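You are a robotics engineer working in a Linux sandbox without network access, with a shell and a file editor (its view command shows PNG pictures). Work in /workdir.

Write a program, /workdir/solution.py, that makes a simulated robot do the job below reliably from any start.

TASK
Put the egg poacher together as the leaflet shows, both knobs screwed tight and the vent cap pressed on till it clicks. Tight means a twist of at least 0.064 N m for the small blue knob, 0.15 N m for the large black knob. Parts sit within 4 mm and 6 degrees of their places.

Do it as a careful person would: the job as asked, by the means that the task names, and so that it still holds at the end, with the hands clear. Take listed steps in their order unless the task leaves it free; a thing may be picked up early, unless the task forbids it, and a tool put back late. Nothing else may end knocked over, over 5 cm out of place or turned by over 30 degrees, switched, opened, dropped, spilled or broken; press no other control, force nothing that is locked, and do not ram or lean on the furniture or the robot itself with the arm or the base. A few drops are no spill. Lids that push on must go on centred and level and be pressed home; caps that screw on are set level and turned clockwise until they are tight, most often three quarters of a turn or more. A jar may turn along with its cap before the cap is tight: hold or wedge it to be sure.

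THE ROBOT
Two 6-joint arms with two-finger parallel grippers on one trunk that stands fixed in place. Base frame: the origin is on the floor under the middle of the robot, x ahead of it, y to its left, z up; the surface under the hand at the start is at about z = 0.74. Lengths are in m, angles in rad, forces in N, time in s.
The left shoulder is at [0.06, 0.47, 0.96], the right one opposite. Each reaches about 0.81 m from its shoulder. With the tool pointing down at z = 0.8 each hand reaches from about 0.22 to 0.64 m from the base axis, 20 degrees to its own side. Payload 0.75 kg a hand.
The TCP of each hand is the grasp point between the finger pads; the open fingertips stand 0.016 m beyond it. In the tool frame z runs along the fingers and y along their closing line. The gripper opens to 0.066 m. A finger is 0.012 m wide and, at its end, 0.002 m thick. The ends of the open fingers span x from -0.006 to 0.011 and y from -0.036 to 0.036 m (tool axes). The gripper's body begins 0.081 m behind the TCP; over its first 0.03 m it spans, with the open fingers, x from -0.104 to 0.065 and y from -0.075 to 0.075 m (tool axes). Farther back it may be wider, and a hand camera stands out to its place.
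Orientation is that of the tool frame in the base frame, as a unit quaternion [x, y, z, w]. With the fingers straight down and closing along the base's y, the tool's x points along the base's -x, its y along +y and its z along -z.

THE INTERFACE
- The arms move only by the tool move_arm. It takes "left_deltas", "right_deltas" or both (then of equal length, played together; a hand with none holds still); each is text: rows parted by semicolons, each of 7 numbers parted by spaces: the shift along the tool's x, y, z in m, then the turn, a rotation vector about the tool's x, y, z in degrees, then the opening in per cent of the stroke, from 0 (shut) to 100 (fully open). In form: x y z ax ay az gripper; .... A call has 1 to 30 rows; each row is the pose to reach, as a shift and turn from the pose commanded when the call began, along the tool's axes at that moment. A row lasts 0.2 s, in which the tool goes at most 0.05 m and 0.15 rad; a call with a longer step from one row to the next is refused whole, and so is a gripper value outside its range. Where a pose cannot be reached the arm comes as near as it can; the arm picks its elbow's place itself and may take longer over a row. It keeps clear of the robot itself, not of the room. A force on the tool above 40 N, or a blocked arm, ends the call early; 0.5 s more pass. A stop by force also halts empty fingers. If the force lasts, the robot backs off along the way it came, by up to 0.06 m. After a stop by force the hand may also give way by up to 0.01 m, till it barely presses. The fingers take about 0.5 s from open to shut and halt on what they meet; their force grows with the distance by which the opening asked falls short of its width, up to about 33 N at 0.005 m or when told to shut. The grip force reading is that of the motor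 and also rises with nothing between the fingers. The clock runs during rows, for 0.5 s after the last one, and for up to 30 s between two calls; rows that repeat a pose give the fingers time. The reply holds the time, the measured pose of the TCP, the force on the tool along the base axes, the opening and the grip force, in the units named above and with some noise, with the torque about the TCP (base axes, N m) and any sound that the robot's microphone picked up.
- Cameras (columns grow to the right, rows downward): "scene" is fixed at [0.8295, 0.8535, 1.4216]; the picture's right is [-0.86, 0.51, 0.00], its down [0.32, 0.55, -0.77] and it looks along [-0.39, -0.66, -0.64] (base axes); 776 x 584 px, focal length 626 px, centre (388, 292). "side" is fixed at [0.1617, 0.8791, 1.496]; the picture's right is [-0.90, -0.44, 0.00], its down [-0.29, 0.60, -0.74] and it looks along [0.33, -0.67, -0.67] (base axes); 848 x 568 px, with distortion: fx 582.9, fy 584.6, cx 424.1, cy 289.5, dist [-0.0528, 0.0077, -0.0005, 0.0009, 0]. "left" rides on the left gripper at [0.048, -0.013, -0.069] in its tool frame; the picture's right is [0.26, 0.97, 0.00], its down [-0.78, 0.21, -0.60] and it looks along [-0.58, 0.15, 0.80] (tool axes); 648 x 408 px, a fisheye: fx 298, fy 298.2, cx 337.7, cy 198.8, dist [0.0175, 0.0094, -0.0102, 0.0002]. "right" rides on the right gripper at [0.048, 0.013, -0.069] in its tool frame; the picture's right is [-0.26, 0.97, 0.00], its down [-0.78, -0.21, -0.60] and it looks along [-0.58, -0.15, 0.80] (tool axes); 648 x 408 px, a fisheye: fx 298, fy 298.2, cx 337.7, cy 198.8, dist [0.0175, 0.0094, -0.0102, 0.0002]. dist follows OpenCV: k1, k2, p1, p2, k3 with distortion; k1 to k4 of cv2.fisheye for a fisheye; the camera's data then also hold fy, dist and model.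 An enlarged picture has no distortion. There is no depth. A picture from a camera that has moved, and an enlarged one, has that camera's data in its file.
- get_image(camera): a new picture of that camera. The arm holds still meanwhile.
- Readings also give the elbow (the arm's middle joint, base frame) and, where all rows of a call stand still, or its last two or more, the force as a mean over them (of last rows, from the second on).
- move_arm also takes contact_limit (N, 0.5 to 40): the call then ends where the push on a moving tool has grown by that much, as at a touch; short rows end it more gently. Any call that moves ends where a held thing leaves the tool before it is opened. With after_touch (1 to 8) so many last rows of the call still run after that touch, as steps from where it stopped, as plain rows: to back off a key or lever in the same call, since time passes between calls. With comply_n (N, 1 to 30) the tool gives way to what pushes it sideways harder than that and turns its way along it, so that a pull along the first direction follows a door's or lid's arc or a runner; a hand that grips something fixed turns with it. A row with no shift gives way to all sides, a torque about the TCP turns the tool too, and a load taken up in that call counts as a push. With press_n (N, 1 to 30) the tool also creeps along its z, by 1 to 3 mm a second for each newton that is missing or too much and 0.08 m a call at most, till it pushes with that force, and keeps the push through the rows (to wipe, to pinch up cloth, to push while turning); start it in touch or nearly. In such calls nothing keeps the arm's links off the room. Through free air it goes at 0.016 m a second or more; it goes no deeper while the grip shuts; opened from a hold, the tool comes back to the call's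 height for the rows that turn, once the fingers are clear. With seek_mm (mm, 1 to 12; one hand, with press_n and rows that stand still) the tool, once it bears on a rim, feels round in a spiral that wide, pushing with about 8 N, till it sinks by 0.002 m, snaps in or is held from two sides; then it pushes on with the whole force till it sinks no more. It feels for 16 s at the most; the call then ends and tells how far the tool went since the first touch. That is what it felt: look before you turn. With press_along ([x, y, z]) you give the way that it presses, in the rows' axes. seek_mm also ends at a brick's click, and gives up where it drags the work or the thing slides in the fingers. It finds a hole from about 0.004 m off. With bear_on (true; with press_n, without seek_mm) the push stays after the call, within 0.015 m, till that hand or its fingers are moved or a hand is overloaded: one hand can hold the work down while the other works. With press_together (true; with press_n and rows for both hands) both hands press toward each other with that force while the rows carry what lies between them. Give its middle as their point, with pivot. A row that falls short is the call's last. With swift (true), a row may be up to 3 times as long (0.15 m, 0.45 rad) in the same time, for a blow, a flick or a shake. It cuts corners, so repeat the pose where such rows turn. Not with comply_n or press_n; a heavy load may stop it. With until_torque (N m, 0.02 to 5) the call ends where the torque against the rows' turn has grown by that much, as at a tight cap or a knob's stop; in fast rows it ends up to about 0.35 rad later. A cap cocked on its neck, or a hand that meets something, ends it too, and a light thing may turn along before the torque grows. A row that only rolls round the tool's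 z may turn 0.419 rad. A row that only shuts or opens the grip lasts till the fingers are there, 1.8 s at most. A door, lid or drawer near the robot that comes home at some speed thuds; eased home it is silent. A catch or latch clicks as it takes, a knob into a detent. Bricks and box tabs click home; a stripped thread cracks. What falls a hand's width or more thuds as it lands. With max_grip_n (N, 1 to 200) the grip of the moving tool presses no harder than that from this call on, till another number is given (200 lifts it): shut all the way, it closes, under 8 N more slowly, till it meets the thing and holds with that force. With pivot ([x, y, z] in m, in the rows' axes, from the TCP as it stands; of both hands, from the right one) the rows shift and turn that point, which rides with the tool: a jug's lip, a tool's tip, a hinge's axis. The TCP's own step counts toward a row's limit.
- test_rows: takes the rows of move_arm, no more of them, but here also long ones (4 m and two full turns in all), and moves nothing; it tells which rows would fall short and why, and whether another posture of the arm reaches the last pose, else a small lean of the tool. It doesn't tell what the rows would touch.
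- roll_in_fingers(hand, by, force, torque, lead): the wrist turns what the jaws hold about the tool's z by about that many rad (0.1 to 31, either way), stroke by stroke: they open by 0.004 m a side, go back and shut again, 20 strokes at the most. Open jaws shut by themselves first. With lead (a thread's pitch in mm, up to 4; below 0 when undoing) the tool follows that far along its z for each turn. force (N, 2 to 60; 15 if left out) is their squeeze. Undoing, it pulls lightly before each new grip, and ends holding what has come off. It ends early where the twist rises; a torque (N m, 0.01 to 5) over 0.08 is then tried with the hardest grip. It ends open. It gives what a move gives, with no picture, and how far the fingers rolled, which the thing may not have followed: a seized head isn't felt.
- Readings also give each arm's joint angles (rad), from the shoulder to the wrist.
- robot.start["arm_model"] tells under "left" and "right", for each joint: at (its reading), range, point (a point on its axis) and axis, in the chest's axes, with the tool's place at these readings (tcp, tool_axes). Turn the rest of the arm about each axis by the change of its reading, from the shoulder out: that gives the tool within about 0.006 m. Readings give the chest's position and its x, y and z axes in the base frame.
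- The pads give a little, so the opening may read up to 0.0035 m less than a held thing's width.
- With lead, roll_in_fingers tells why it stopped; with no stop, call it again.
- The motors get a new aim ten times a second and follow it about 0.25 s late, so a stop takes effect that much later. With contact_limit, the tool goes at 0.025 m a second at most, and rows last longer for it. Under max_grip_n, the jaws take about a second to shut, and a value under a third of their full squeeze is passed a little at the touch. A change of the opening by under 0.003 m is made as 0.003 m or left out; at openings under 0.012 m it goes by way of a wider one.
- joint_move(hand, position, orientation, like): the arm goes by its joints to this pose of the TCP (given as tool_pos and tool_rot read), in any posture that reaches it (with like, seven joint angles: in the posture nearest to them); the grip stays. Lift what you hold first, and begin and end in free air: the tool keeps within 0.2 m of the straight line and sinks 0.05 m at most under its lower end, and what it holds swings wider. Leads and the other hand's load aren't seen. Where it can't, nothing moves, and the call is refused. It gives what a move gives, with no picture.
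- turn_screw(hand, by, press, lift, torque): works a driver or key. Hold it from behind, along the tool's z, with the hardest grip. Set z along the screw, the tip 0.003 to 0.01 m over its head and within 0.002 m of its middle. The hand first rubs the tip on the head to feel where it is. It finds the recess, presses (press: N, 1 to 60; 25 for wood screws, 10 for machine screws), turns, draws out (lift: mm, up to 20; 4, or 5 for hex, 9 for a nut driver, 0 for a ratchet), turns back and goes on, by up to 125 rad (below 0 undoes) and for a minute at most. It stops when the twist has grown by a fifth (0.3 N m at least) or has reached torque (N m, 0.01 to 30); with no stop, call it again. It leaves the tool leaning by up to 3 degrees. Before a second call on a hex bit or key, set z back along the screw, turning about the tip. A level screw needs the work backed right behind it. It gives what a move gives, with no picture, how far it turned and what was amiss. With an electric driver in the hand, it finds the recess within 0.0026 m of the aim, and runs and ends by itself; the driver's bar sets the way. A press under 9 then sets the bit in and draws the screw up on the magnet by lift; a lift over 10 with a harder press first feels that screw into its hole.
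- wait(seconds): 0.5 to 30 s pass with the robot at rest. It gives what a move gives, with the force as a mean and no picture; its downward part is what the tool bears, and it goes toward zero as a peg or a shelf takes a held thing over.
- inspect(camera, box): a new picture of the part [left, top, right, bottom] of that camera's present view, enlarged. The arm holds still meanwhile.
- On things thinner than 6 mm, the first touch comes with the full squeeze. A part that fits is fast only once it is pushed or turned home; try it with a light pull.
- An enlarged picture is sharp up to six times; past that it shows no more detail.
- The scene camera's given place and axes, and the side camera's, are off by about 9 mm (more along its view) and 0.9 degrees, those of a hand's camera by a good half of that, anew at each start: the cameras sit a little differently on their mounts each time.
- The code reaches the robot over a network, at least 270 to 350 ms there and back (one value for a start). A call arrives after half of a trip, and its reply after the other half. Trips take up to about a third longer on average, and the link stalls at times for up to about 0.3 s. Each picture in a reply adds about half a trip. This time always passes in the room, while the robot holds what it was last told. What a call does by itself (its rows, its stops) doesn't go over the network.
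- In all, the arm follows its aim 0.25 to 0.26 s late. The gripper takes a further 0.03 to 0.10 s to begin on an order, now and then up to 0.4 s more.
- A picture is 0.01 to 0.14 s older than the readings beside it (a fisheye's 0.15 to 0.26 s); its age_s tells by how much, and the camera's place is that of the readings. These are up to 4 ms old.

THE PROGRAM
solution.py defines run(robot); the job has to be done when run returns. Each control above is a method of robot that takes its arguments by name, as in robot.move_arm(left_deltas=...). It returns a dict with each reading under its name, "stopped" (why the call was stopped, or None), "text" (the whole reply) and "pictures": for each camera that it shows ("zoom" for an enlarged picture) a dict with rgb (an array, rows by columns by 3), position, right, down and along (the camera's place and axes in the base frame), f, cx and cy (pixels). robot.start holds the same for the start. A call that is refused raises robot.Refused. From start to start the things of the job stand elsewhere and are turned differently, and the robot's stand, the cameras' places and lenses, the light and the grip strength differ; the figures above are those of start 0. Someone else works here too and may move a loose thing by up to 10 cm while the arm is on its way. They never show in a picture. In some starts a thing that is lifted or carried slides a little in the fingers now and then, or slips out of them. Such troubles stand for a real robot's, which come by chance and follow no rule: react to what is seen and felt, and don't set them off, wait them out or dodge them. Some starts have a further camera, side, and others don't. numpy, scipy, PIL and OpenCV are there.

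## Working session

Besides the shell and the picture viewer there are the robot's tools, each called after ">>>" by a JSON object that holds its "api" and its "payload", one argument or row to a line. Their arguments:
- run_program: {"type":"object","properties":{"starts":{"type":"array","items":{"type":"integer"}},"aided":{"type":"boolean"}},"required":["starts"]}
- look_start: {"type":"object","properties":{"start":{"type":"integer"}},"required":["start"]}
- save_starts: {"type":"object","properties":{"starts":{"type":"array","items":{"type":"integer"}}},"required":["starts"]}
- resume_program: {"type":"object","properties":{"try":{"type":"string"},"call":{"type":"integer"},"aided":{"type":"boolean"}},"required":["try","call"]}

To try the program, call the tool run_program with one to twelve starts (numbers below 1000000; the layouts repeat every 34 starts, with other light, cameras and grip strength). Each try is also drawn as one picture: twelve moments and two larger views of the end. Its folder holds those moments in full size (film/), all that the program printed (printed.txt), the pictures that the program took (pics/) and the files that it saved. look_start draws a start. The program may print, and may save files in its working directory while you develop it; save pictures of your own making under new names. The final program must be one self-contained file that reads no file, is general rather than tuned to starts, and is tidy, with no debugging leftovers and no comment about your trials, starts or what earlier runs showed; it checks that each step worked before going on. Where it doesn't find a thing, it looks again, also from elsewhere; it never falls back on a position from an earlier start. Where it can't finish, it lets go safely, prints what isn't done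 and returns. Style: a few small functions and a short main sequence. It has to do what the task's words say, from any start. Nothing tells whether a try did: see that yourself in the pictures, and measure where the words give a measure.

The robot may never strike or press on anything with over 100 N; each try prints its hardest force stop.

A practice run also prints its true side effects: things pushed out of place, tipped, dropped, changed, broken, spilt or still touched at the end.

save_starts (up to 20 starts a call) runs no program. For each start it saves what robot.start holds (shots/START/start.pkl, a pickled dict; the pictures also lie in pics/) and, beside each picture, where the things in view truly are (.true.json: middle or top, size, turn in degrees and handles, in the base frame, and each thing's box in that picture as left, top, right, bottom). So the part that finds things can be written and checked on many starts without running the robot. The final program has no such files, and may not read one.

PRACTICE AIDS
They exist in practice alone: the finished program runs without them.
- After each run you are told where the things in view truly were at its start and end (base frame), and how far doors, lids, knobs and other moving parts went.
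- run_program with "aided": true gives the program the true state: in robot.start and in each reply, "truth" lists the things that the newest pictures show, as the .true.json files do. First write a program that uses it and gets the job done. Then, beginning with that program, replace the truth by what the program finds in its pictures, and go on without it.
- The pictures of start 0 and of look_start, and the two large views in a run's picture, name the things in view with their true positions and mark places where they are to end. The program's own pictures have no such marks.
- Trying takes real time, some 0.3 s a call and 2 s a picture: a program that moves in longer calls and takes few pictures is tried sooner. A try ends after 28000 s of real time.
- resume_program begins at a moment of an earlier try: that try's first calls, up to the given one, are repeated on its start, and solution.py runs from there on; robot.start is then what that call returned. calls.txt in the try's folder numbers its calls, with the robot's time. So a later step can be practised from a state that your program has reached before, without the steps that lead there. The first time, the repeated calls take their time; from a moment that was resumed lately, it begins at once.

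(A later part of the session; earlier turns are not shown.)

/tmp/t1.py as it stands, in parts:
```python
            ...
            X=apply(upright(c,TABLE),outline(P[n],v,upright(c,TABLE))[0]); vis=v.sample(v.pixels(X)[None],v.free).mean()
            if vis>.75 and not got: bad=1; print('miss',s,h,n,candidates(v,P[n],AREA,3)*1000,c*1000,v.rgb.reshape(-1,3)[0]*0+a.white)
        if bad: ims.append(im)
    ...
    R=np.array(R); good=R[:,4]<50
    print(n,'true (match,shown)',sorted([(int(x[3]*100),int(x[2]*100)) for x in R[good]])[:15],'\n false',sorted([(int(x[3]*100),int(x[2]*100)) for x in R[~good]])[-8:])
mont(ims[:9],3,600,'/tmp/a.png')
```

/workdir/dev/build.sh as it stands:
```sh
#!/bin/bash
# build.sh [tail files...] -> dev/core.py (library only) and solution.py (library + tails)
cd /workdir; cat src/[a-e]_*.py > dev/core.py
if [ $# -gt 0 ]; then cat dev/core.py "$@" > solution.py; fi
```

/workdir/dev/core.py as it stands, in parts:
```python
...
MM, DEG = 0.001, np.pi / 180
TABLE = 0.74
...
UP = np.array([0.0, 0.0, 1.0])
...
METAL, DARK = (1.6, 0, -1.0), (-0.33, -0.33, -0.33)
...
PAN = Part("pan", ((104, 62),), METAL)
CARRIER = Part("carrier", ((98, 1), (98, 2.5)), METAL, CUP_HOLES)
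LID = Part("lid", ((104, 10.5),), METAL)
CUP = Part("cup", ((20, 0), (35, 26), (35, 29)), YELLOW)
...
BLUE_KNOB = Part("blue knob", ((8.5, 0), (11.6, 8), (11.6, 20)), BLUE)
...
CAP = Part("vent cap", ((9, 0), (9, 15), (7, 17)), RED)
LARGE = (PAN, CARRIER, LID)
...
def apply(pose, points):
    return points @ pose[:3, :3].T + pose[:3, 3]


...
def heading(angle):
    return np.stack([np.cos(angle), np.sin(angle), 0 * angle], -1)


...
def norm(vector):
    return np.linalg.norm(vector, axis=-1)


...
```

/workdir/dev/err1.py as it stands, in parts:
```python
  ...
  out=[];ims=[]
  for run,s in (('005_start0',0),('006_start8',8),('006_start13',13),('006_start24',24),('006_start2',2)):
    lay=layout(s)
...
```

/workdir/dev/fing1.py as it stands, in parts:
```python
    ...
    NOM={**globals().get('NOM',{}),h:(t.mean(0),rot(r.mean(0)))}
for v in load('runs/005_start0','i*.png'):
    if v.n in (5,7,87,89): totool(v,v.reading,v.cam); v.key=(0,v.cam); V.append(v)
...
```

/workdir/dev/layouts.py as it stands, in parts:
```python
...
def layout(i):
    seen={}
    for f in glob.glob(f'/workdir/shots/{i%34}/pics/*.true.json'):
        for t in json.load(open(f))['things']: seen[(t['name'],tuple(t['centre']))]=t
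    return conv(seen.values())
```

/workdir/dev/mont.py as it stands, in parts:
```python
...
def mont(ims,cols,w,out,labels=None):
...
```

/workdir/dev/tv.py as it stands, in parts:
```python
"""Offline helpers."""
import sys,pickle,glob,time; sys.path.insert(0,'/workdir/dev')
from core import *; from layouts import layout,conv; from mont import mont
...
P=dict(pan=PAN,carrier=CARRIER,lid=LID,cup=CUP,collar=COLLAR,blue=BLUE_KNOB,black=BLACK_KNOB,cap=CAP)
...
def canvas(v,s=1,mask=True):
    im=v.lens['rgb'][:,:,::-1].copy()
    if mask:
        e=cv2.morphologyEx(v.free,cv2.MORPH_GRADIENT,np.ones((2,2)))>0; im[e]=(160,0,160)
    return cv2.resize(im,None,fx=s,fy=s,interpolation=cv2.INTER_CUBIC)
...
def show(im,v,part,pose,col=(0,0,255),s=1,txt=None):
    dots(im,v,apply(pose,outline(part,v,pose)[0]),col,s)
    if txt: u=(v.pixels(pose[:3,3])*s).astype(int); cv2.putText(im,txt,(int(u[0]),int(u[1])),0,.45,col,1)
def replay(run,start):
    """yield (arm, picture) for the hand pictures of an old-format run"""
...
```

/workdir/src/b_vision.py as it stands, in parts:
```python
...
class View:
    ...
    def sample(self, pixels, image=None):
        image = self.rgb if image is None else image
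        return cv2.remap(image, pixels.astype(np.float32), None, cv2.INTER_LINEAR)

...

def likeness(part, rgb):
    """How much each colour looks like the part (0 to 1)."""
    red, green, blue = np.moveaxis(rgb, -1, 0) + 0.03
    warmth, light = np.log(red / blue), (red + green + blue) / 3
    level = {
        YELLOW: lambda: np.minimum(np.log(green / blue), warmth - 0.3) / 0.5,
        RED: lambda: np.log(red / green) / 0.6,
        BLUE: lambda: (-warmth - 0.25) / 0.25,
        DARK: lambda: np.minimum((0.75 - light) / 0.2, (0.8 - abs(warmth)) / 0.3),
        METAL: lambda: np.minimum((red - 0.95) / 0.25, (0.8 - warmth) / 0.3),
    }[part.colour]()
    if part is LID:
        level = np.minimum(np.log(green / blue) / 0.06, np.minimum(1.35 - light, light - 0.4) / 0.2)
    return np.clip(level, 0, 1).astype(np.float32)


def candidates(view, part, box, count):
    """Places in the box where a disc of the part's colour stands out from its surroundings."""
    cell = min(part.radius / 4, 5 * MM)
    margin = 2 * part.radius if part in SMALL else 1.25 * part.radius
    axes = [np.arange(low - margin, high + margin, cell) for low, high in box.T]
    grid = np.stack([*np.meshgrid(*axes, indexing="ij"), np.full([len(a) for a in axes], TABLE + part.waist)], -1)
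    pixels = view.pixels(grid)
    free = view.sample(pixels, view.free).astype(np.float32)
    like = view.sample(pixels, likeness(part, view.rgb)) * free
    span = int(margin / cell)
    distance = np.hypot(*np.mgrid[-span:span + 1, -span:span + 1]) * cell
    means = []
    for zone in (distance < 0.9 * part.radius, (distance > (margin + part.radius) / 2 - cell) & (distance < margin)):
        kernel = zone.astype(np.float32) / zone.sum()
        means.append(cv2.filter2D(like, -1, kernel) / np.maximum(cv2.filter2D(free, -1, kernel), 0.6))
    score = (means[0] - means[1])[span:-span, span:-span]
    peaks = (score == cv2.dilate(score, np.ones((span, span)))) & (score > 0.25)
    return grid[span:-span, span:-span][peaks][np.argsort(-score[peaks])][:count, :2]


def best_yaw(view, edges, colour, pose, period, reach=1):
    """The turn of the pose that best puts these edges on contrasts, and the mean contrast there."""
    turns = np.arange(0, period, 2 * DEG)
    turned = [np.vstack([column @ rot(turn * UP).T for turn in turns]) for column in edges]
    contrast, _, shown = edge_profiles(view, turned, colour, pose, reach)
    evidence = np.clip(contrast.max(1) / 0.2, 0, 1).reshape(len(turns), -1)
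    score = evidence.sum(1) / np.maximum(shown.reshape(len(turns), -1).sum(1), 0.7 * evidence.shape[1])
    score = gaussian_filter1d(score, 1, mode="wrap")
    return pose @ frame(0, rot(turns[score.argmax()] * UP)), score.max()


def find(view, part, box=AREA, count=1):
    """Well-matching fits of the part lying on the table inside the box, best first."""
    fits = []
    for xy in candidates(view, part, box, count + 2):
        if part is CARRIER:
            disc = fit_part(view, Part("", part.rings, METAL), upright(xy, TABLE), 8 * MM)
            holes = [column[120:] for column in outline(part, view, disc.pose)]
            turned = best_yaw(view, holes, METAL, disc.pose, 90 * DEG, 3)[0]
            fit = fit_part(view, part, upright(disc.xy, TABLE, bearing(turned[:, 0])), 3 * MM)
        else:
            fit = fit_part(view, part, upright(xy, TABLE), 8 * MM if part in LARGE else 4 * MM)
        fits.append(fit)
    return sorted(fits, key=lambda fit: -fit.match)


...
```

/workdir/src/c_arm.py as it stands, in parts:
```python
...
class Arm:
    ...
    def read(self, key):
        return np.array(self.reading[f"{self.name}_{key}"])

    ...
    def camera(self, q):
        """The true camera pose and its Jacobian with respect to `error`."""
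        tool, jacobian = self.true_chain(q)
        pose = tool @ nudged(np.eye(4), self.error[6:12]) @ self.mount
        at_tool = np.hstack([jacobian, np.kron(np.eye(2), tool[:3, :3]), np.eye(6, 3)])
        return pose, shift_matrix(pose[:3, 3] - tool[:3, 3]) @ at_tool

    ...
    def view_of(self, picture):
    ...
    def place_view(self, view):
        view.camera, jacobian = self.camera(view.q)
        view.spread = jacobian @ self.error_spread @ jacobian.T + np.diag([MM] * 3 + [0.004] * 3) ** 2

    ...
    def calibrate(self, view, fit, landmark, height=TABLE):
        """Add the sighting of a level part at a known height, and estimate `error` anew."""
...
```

View /tmp/a.png

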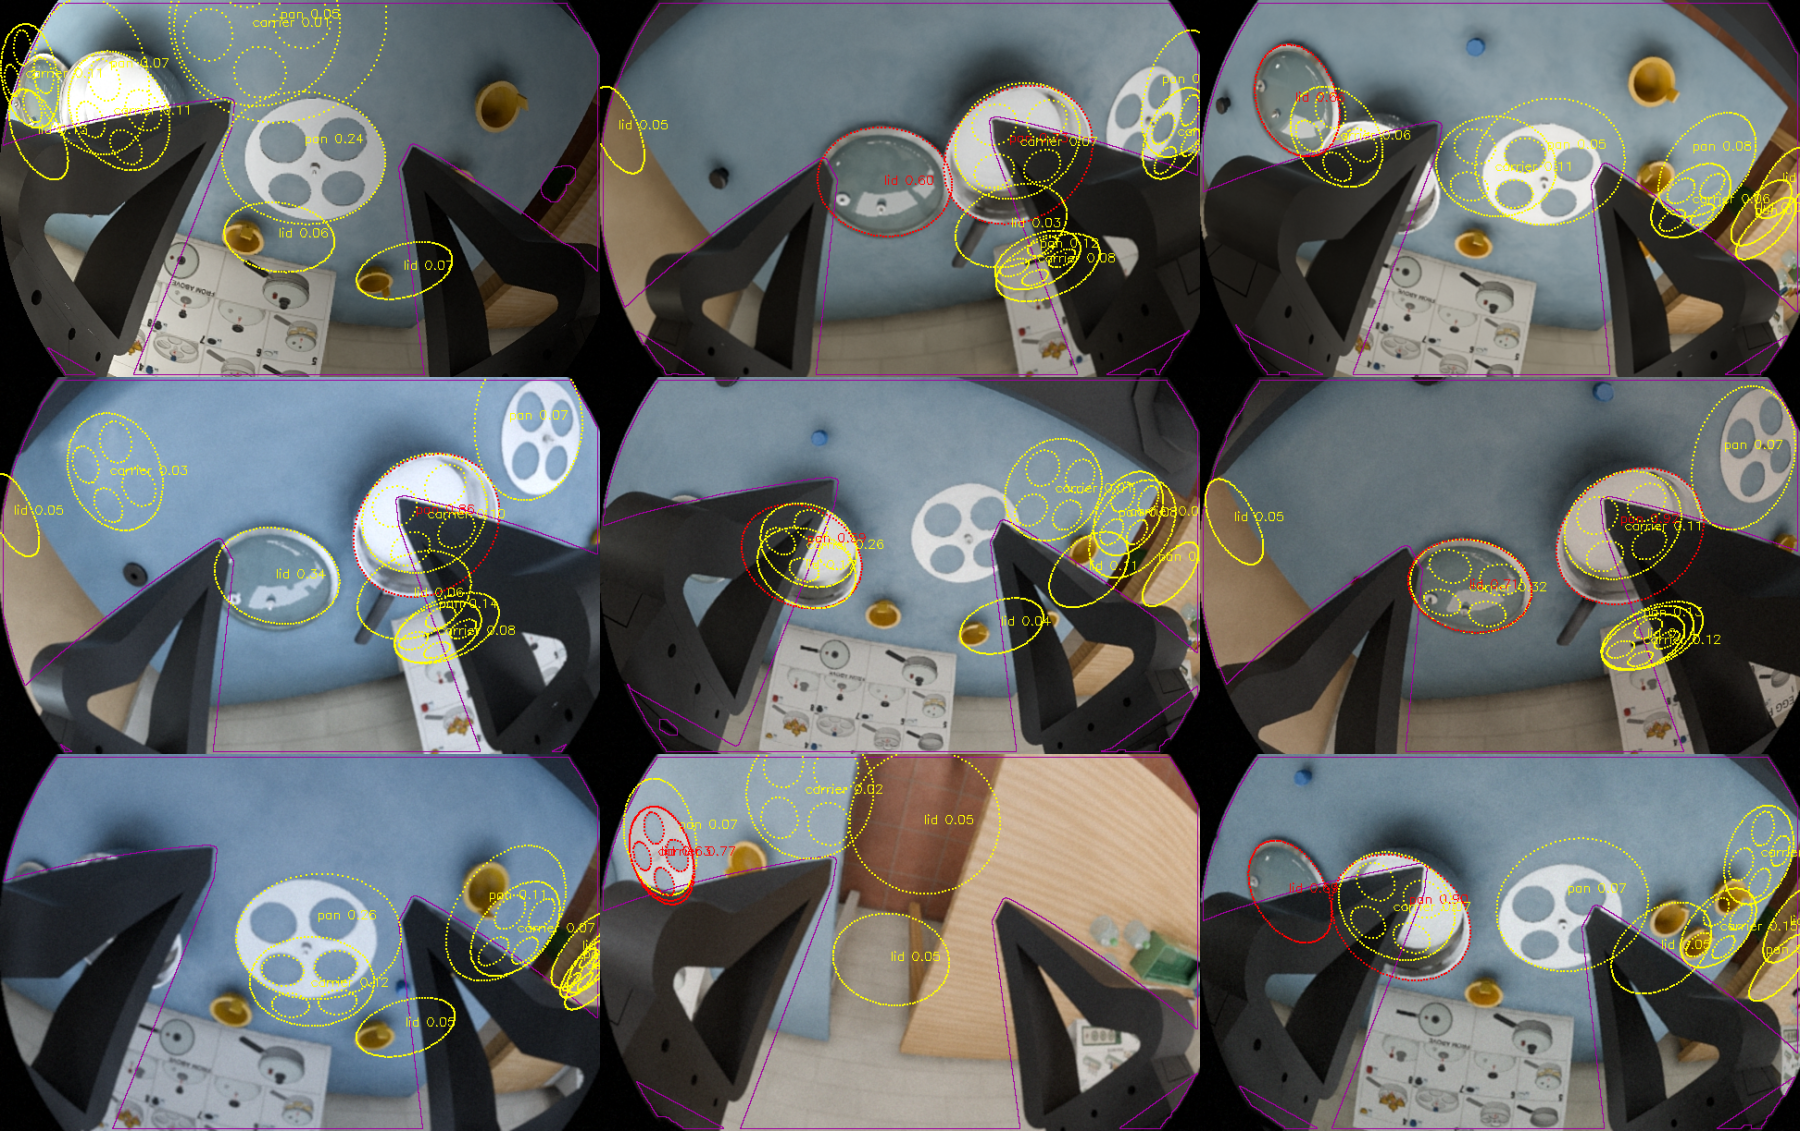

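```bash
cd /workdir; python3 - <<'E'
p='src/b_vision.py'; s=open(p).read()
i=s.index('def likeness'); j=s.index('def best_yaw')
s=s[:i]+'''def likeness(part, rgb):
    """How much each colour looks like the part (0 to 1)."""
    red, green, blue = np.moveaxis(np.log(rgb + 0.03), -1, 0)
    warmth, tint, light = red - blue, green - (red + blue) / 2, rgb.mean(-1)
    tests = {
        CUP: ((green - blue) / 0.5, (warmth - 0.3) / 0.5),
        CAP: ((red - green - 0.1) / 0.5, -tint / 0.15),
        BLUE_KNOB: ((-warmth - 0.2) / 0.25, (light - 0.15) / 0.1),
        LID: (tint / 0.02, (0.4 - abs(warmth)) / 0.1),
    }.get(part, ((0.85 - light) / 0.3, (0.8 - abs(warmth)) / 0.3))
    if part in (PAN, CARRIER):
        tests = ((warmth + 0.02) / 0.08, (0.02 - tint) / 0.015)
    return np.clip(np.minimum(*tests), 0, 1)


def candidates(view, part, box, count):
    """Places in the box that a ring of the part's contrast surrounds."""
    cell = min(part.radius / 4, 4 * MM)
    span = int(1.5 * part.radius / cell)
    axes = [np.arange(low - span * cell, high + (span + 1) * cell, cell) for low, high in box.T]
    grid = np.stack(np.broadcast_arrays(*np.ix_(*axes), TABLE + part.waist), -1)
    pixels = view.pixels(grid)
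    level = view.rgb @ np.float32(METAL) * 4 if part in LARGE else likeness(part, view.rgb)
    slope = np.array(np.gradient(cv2.GaussianBlur(view.sample(pixels, level), (0, 0), 0.8)))
    slope *= cv2.erode(view.sample(pixels, view.free), np.ones((3, 3))) / (np.hypot(*slope) + 0.12)
    offset = np.mgrid[-span:span + 1, -span:span + 1] * cell
    ring = np.exp(-((np.hypot(*offset) - part.radius) / (1.4 * cell)) ** 2)
    score = sum(cv2.filter2D(slope[k], -1, -offset[k] / part.radius * ring / ring.sum()) for k in (0, 1))
    score, grid = score[span:-span, span:-span], grid[span:-span, span:-span]
    peaks = (score == cv2.dilate(score, np.ones((span, span)))) & (score > 0.12)
    return grid[peaks][np.argsort(-score[peaks])][:count, :2]


def filling(view, part, pose):
    """How well the colours inside the outline suit the part."""
    shares = (0.2, 0.93) if part is CARRIER else (0.5, 0.7)
    points = np.multiply.outer(shares, heading(np.arange(0, 360, 15) * DEG)) * part.radius + UP * part.waist
    pixels = view.pixels(apply(pose, points))
    free = view.sample(pixels, view.free)
    return (likeness(part, view.sample(pixels)) * free).sum() / (free.sum() + 1)


'''+s[j:]
s=s.replace('''        fits.append(fit)
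    return sorted''','''        fit.fill = filling(view, part, fit.pose)
        fits.append(fit)
    return sorted''')
open(p,'w').write(s)
E
dev/build.sh; sed -i 's/,k))$/,f.fill))/; s/(int(x\[3\]\*100),int(x\[2\]\*100))/(int(x[3]*100),int(x[2]*100),int(x[5]*100))/g; s/candidates(v,P\[n\],AREA,3)\*1000/candidates(v,P[n],AREA,3).ravel()*1000/' /tmp/t1.py; sed -i "s/^mont(ims/for n,R in res.items(): R=np.array(R); print(n,np.percentile(R[(R[:,4]<50)\&(R[:,3]>.5),5]*100,[0,10,50]))\nmont(ims/" /tmp/t1.py; python3 /tmp/t1.py
```

```text
miss 20 left lid [ 494.   10.  454.  302.  546. -170.] [ 525. -172.] [135. 147. 155.]
miss 20 right lid [ 490.   50.  634. -210.  426. -698.] [ 525. -172.] [161. 181. 188.]
miss 27 right lid [ 538. -146.  522.  106.  310. -538.] [ 483. -364.] [152. 174. 189.]
19.901471376419067 0.9852941176470589 48
pan true (match,shown) [(41, 52, 96), (60, 52, 88), (62, 44, 95), (71, 65, 97), (72, 54, 95), (73, 68, 95), (74, 30, 83), (76, 49, 50), (77, 48, 91), (78, 71, 95), (79, 55, 93), (79, 60, 97), (79, 64, 93), (81, 50, 95), (81, 76, 96)] 
 false [(48, 57, 56), (49, 52, 25), (49, 65, 72), (53, 65, 63), (58, 50, 84), (60, 59, 18), (67, 35, 47), (74, 33, 86)]
carrier true (match,shown) [(51, 43, 95), (59, 70, 97), (65, 58, 97), (69, 43, 94), (71, 68, 97), (72, 42, 93), (73, 81, 97), (73, 93, 97), (73, 99, 97), (73, 100, 97), (73, 100, 97), (74, 96, 97), (74, 100, 97), (75, 41, 96), (75, 59, 97)] 
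 false [(30, 95, 26), (31, 34, 90), (31, 56, 67), (31, 76, 55), (31, 91, 63), (31, 100, 47), (31, 100, 60), (32, 86, 43)]
lid true (match,shown) [(46, 81, 69), (51, 83, 66), (53, 86, 67), (54, 100, 69), (59, 82, 70), (59, 100, 60), (60, 55, 79), (60, 99, 69), (61, 91, 55), (62, 75, 62), (62, 76, 69), (62, 80, 58), (62, 100, 62), (63, 54, 61), (63, 87, 73)] 
 false [(88, 40, 0), (88, 100, 0), (89, 100, 0), (89, 100, 9), (90, 93, 3), (91, 99, 0), (92, 97, 4), (92, 100, 1)]
pan [ 0.  86.3 95.8]
carrier [90.9 96.4 97.8]
lid [42.6 56.1 66.7]
```

```bash
cd /workdir; cat > /tmp/t3.py <<'E'
import sys; sys.path.insert(0,'/workdir/dev')
from tv import *
ims=[];SM={n:[] for n in('cup','collar','blue','black','cap')}
for run,s in (('005_start0',0),('006_start8',8),('006_start13',13),('006_start24',24),('006_start2',2)):
    lay=layout(s); VV=[]
    for a,p,n in replay('runs/'+run,s):
        v=a.view_of(p); o=''; t=time.time()
        for k in('carrier','pan','lid'):
            for f in find(v,P[k])[:3]:
                if f.match>.55 and f.shown>.5 and f.fill>.35:
                    pre=f.pose[2,3]-TABLE,np.degrees(norm(f.pose[:2,2])); a.calibrate(v,f,P[k].name); o+=' %s m%.2f dz%.1f t%.1f'%(k,f.match,pre[0]*1000,pre[1]); break
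        VV.append((a,v,n))
        if s==8: print(s,a.name[0],n,o,'%.2f'%(time.time()-t))
    for a in {x[0] for x in VV}:
        print(s,a.name,len(a.sightings),'dq',np.degrees(a.error[:6]),'mount',a.error[6:9]*1000,np.degrees(a.error[9:12]),'base',a.error[12:]*1000,'sd',np.sqrt(np.diag(a.error_spread))[6:12]*1000)
        for k in('carrier','pan','lid'):
            c=[x[1] for x in lay if x[0]==k][0]; E=np.array([np.r_[((a.camera(q)[0]@seen)[:3,3]-[*c,TABLE])*1000,np.degrees((a.camera(q)[0]@seen)[:2,2])] for q,seen,w,m,z in a.sightings if m==k])
            if len(E): print('     ',k,len(E),np.median(E,0),'sd',E.std(0))
    for a,v,n in VV:
        a.place_view(v); im=canvas(v)
        for k in SM:
            for f in find(v,P[k],count=4 if k=='cup' else 1):
                e=min([f.xy-x[1] for x in lay if x[0]==k],key=norm); SM[k].append((norm(e)*1000,f.match,f.shown,f.fill,norm(f.pose[:3,3]-v.camera[:3,3]),(f.pose[2,3]-TABLE)*1000))
                if f.match>.4 and f.fill>.4: show(im,v,P[k],f.pose,txt='%s %.2f'%(k,f.match))
        if s in(8,13) and n in(20,32,69,76,78,80): ims.append(im)
for k,R in SM.items():
    R=np.array(R); g=R[:,0]<20
    print(k,g.sum(),'true err,match,shown,fill,dist,dz pct10/50/90\n',np.percentile(R[g]*[1,100,100,100,100,1],[10,50,90],axis=0),'\n false',sorted([tuple(int(100*y) for y in x[1:4]) for x in R[~g] if x[3]>.3])[-8:])
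mont(ims,3,648,'/tmp/a.png')
E
python3 /tmp/t3.py
```

```text
0 left 23 dq [ 0.7  0.2 -0.2 -2.7 -0.9 -0.4] mount [-0.3  0.2 -0. ] [-0.1  0.1  0. ] base [ 0.  -0.  -0.3] sd [0.3 0.2 0.5 1.  1.2 5.9]
      carrier 19 [ 4.6  4.2 -0.2 -0.   0.1] sd [1.  0.7 0.4 0.1 0.1]
      pan 4 [ 5.3  5.2  0.3 -0.1  0.1] sd [0.1 0.6 0.4 0.2 0. ]
0 right 11 dq [ 0.5  0.1 -0.3 -1.9 -0.1 -2.2] mount [-0. -0. -0.] [ 0.1  0.  -0. ] base [-0.   0.   0.5] sd [0.6 0.3 0.5 2.4 2.9 5.9]
      carrier 2 [ 1.7  1.9 -0.5  0.2  0.1] sd [0.9 2.2 0.4 0.  0.1]
      pan 2 [-1.4 -4.8  2.1  0.  -0.2] sd [0.6 1.  0.5 0.  0.1]
      lid 7 [-0.9 -3.6 -0.3 -0.1  0. ] sd [0.7 0.4 1.5 0.2 0.5]
8 l 20  carrier m0.80 dz-1.4 t0.8 0.21
8 l 22  carrier m0.75 dz0.6 t0.3 0.21
8 l 24  carrier m0.72 dz0.2 t0.3 0.20
8 l 26  carrier m0.74 dz0.3 t0.3 0.19
8 l 28  carrier m0.63 dz0.5 t0.1 0.21
8 l 30  0.19
8 l 32  pan m0.56 dz-0.4 t0.3 0.19
8 l 34  0.16
8 l 43  0.12
8 l 60  pan m0.61 dz-0.1 t0.2 0.19
8 l 69  0.12
8 r 72  pan m0.57 dz-26.2 t4.4 0.22
8 r 74  0.21
8 r 76  0.19
8 r 78  0.21
8 r 80  0.21
8 r 82  0.22
8 right 1 dq [-0.7 -1.1  0.4  2.8 -2.3 -0. ] mount [-0.  0. -0.] [-0.1 -0.  -0. ] base [-0.  -0.   0.8] sd [0.7 0.3 0.5 5.9 5.9 6. ]
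      pan 1 [14.9 23.8  0.7  0.1  0.3] sd [0. 0. 0. 0. 0.]
8 left 7 dq [ 0.1 -0.1  0.  -0.5 -0.6 -0.8] mount [-0.5 -0.1  0. ] [ 0.  -0.2  0. ] base [ 0.   0.  -0.3] sd [0.5 0.3 0.5 2.9 2.8 5.9]
      carrier 5 [ 3.7  1.4  0.  -0.   0. ] sd [0.5 0.3 0.3 0.1 0.1]
      pan 2 [ 1.8  5.2 -0.1 -0.1 -0.1] sd [1.2 0.4 0.1 0.  0. ]
13 left 9 dq [ 0.2 -0.2  0.1 -0.8 -1.  -0.6] mount [ 0.7 -0.1  0. ] [0.3 0.1 0. ] base [ 0.   0.  -1.4] sd [0.6 0.3 0.5 2.5 2.6 5.9]
      carrier 8 [ 3.7  2.2  0.  -0.  -0.1] sd [0.3 0.7 0.2 0.  0.1]
      pan 1 [ 5.4  0.7 -0.2 -0.2  0. ] sd [0. 0. 0. 0. 0.]
13 right 3 dq [-0.5 -0.1  0.1  1.9  0.9 -1.1] mount [-0.1  0.  -0. ] [-0.2  0.  -0. ] base [0.  0.  1.1] sd [0.6 0.3 0.5 4.5 4.9 5.9]
      lid 3 [-3.5 -0.1 -0.   0.  -0.1] sd [0.4 0.3 0.5 0.3 0.2]
24 right 4 dq [ 0.3  0.3 -0.5 -1.3 -1.2  2.7] mount [-0.1 -0.  -0. ] [-0.3  0.1  0.1] base [-0.  -0.   0.6] sd [0.7 0.3 0.5 3.9 4.4 5.9]
      pan 2 [ 4.4 -2.1  0.  -0.  -0. ] sd [0.1 0.5 0.2 0.  0.2]
      lid 2 [ 5.2 -1.3 -0.3 -0.1  0.2] sd [0.2 0.1 0.1 0.1 0.1]
24 left 10 dq [ 0.5 -0.1  0.  -2.2 -2.4 -0.8] mount [-0.5 -0.   0. ] [0.1 0.  0. ] base [ 0.   0.  -1.3] sd [0.5 0.3 0.5 2.4 2.4 5.9]
      carrier 8 [ 9.5  3.  -0.1  0.1  0. ] sd [0.4 0.4 0.3 0.2 0.1]
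      pan 2 [ 7.5  5.5  0.7 -0.   0.2] sd [1.  1.8 0.1 0.2 0.1]
2 right 3 dq [ 0.  -0.2  0.3 -0.1  1.2  2. ] mount [ 0. -0. -0.] [-0.  0.  0.] base [-0.   0.   0.9] sd [0.6 0.3 0.5 3.6 3.8 5.9]
      lid 3 [-5.9 -0.6  0.1 -0.1  0.1] sd [0.2 0.4 0.1 0.  0.2]
2 left 11 dq [-0.4  0.  -0.2  1.6 -0.5  3.4] mount [-0.3  0.   0. ] [ 0.2  0.2 -0.1] base [-0.   0.  -0.4] sd [0.5 0.3 0.5 2.  2.4 5.9]
      carrier 6 [ 3.1 -0.9  0.1  0.1 -0. ] sd [0.3 0.3 0.4 0.1 0.1]
      pan 5 [ 2.  -1.4  0.4 -0.1 -0. ] sd [2.6 1.8 0.5 0.1 0.2]
cup 130 true err,match,shown,fill,dist,dz pct10/50/90
 [[  2.1  36.4  47.9  94.7  21.1  -1.3]
 [  6.4  69.9 100.   98.   36.2  -0.3]
 [ 11.8  87.5 100.   98.   70.7   0.7]] 
 false [(24, 70, 62), (26, 70, 56), (28, 100, 97), (30, 100, 97), (32, 37, 64), (33, 68, 68), (38, 16, 62), (52, 14, 59)]
collar 29 true err,match,shown,fill,dist,dz pct10/50/90
 [[  2.1  35.9  80.3  68.9  25.6  -1.1]
 [  7.5  64.4 100.   98.   35.7   0.5]
 [ 16.1  72.5 100.   98.   80.1   1.6]] 
 false [(26, 100, 97), (27, 100, 97), (28, 100, 67), (30, 68, 92), (33, 100, 34), (44, 100, 58), (50, 100, 97), (56, 100, 97)]
blue 41 true err,match,shown,fill,dist,dz pct10/50/90
 [[  2.7  32.6 100.   40.9  11.9  -1.8]
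 [  6.7  49.4 100.   83.3  30.9  -0.4]
 [  9.1  64.4 100.   97.9  55.    1.3]] 
 false [(22, 100, 95), (31, 100, 87), (34, 100, 97), (59, 100, 86), (63, 100, 97), (65, 100, 88)]
black 21 true err,match,shown,fill,dist,dz pct10/50/90
 [[  2.2  35.2  93.8  86.4  28.2  -3.3]
 [  6.4  47.1 100.   96.9  34.2  -1.8]
 [  9.9  69.5 100.   98.   46.5   1.5]] 
 false [(44, 100, 80), (45, 100, 37), (45, 100, 60), (45, 100, 76), (45, 100, 97), (47, 100, 97), (48, 100, 69), (51, 100, 97)]
cap 64 true err,match,shown,fill,dist,dz pct10/50/90
 [[  2.7  33.1  78.5  95.8  27.   -4.3]
 [  8.6  44.6 100.   98.   43.1  -0.9]
 [ 15.1  81.2 100.   98.   70.1   2.7]] 
 false [(41, 62, 39), (43, 60, 37), (45, 100, 93), (55, 100, 75), (56, 100, 86), (59, 50, 97), (61, 100, 97), (63, 100, 92)]
```

View /tmp/a.png

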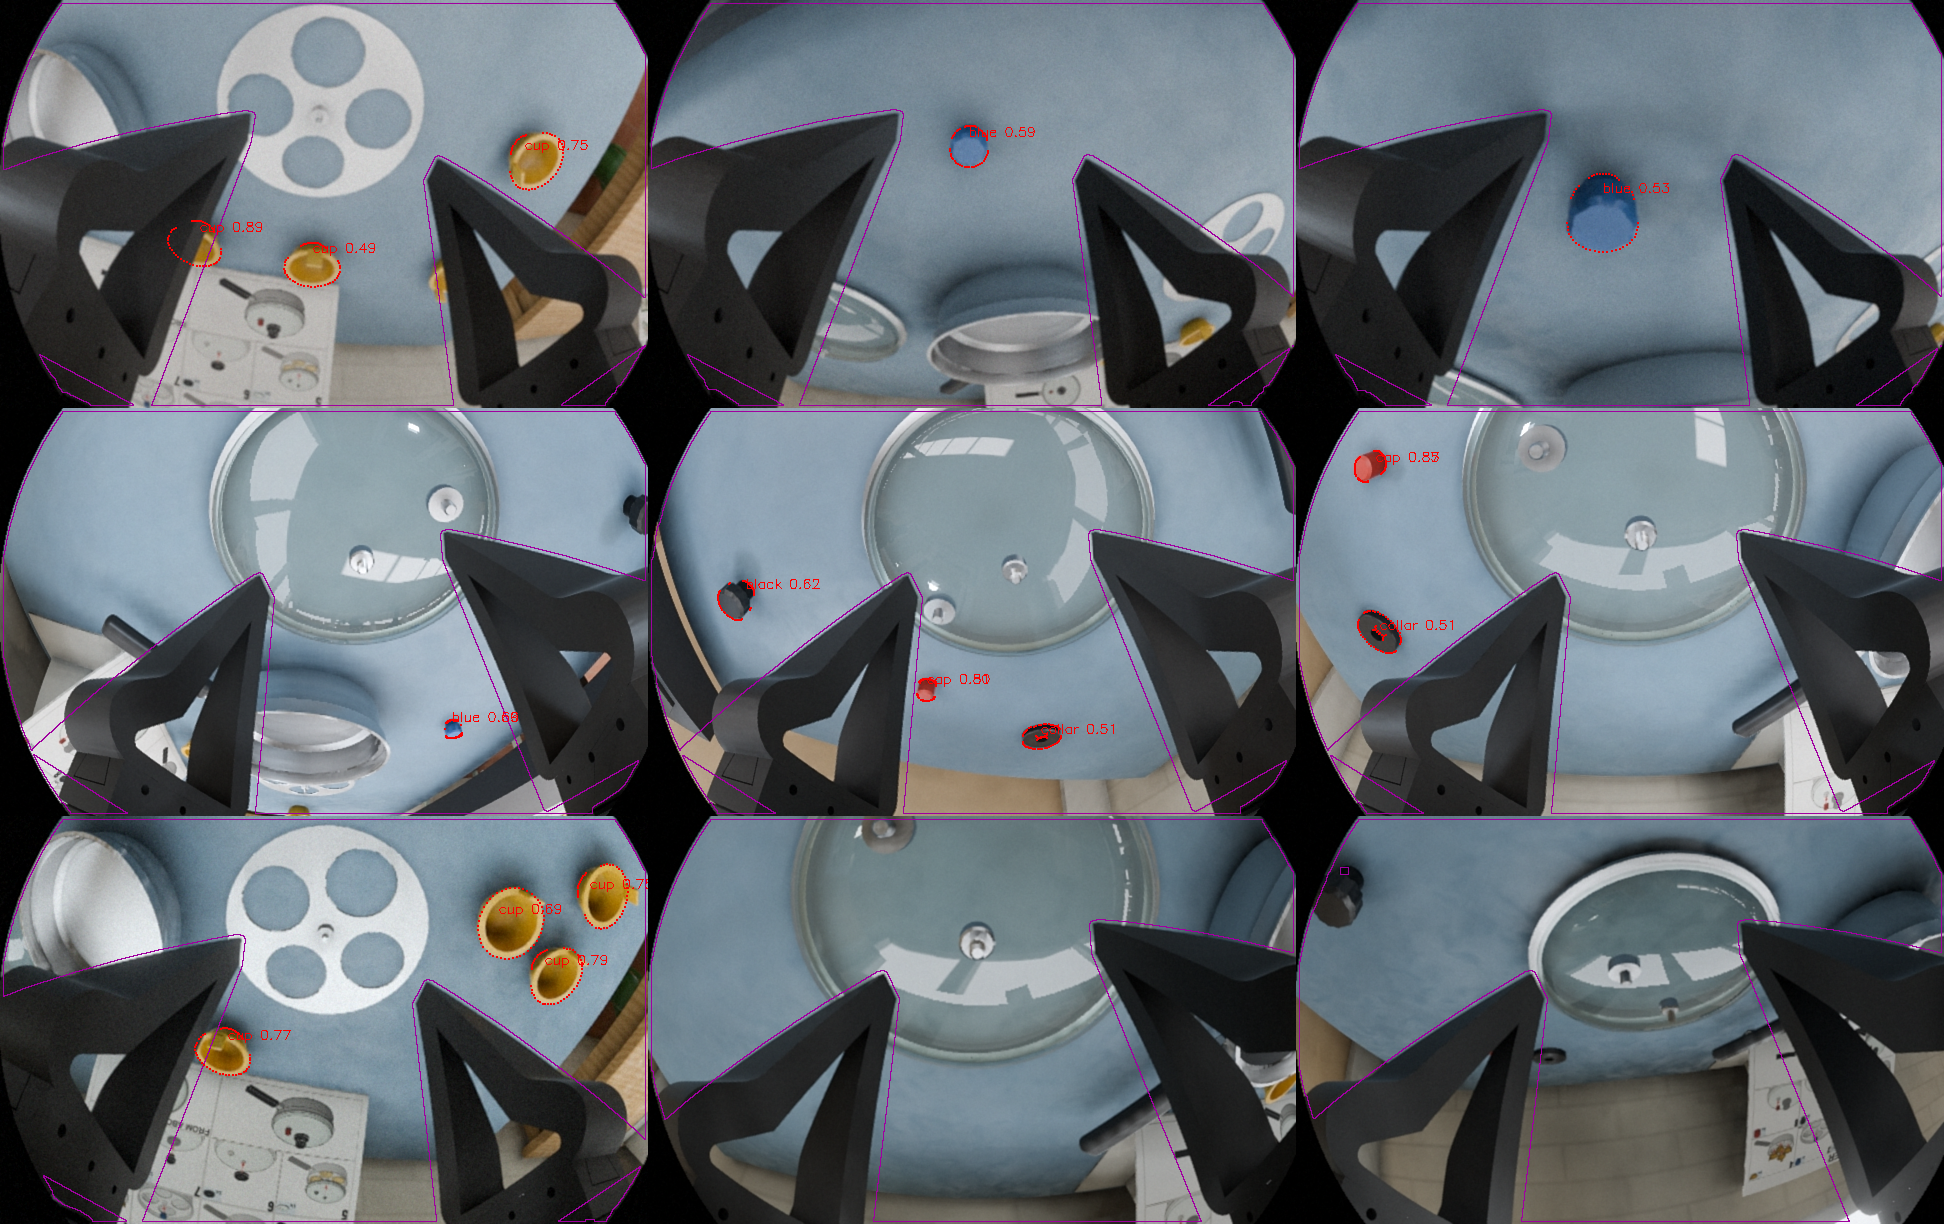

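```bash
cd /workdir; ls; ls src dev runs; wc -l src/*
```

```text
dev
pics
runs
shots
solution.py
src
start0
dev:
__pycache__
arm0.py
build.sh
core.py
err1.pkl
err1.py
err2.py
fing1.py
geo1.py
geo2.py
kin.py
layouts.py
mont.py
rec.py
tv.py
vis0.py

runs:
003_start8
004_start0
005_start0
006_start13
006_start2
006_start24
006_start8
007_start0
007_start1
008_start0
008_start1

src:
a_head.py
b_vision.py
c_arm.py
  117 src/a_head.py
  218 src/b_vision.py
  242 src/c_arm.py
  577 total
```

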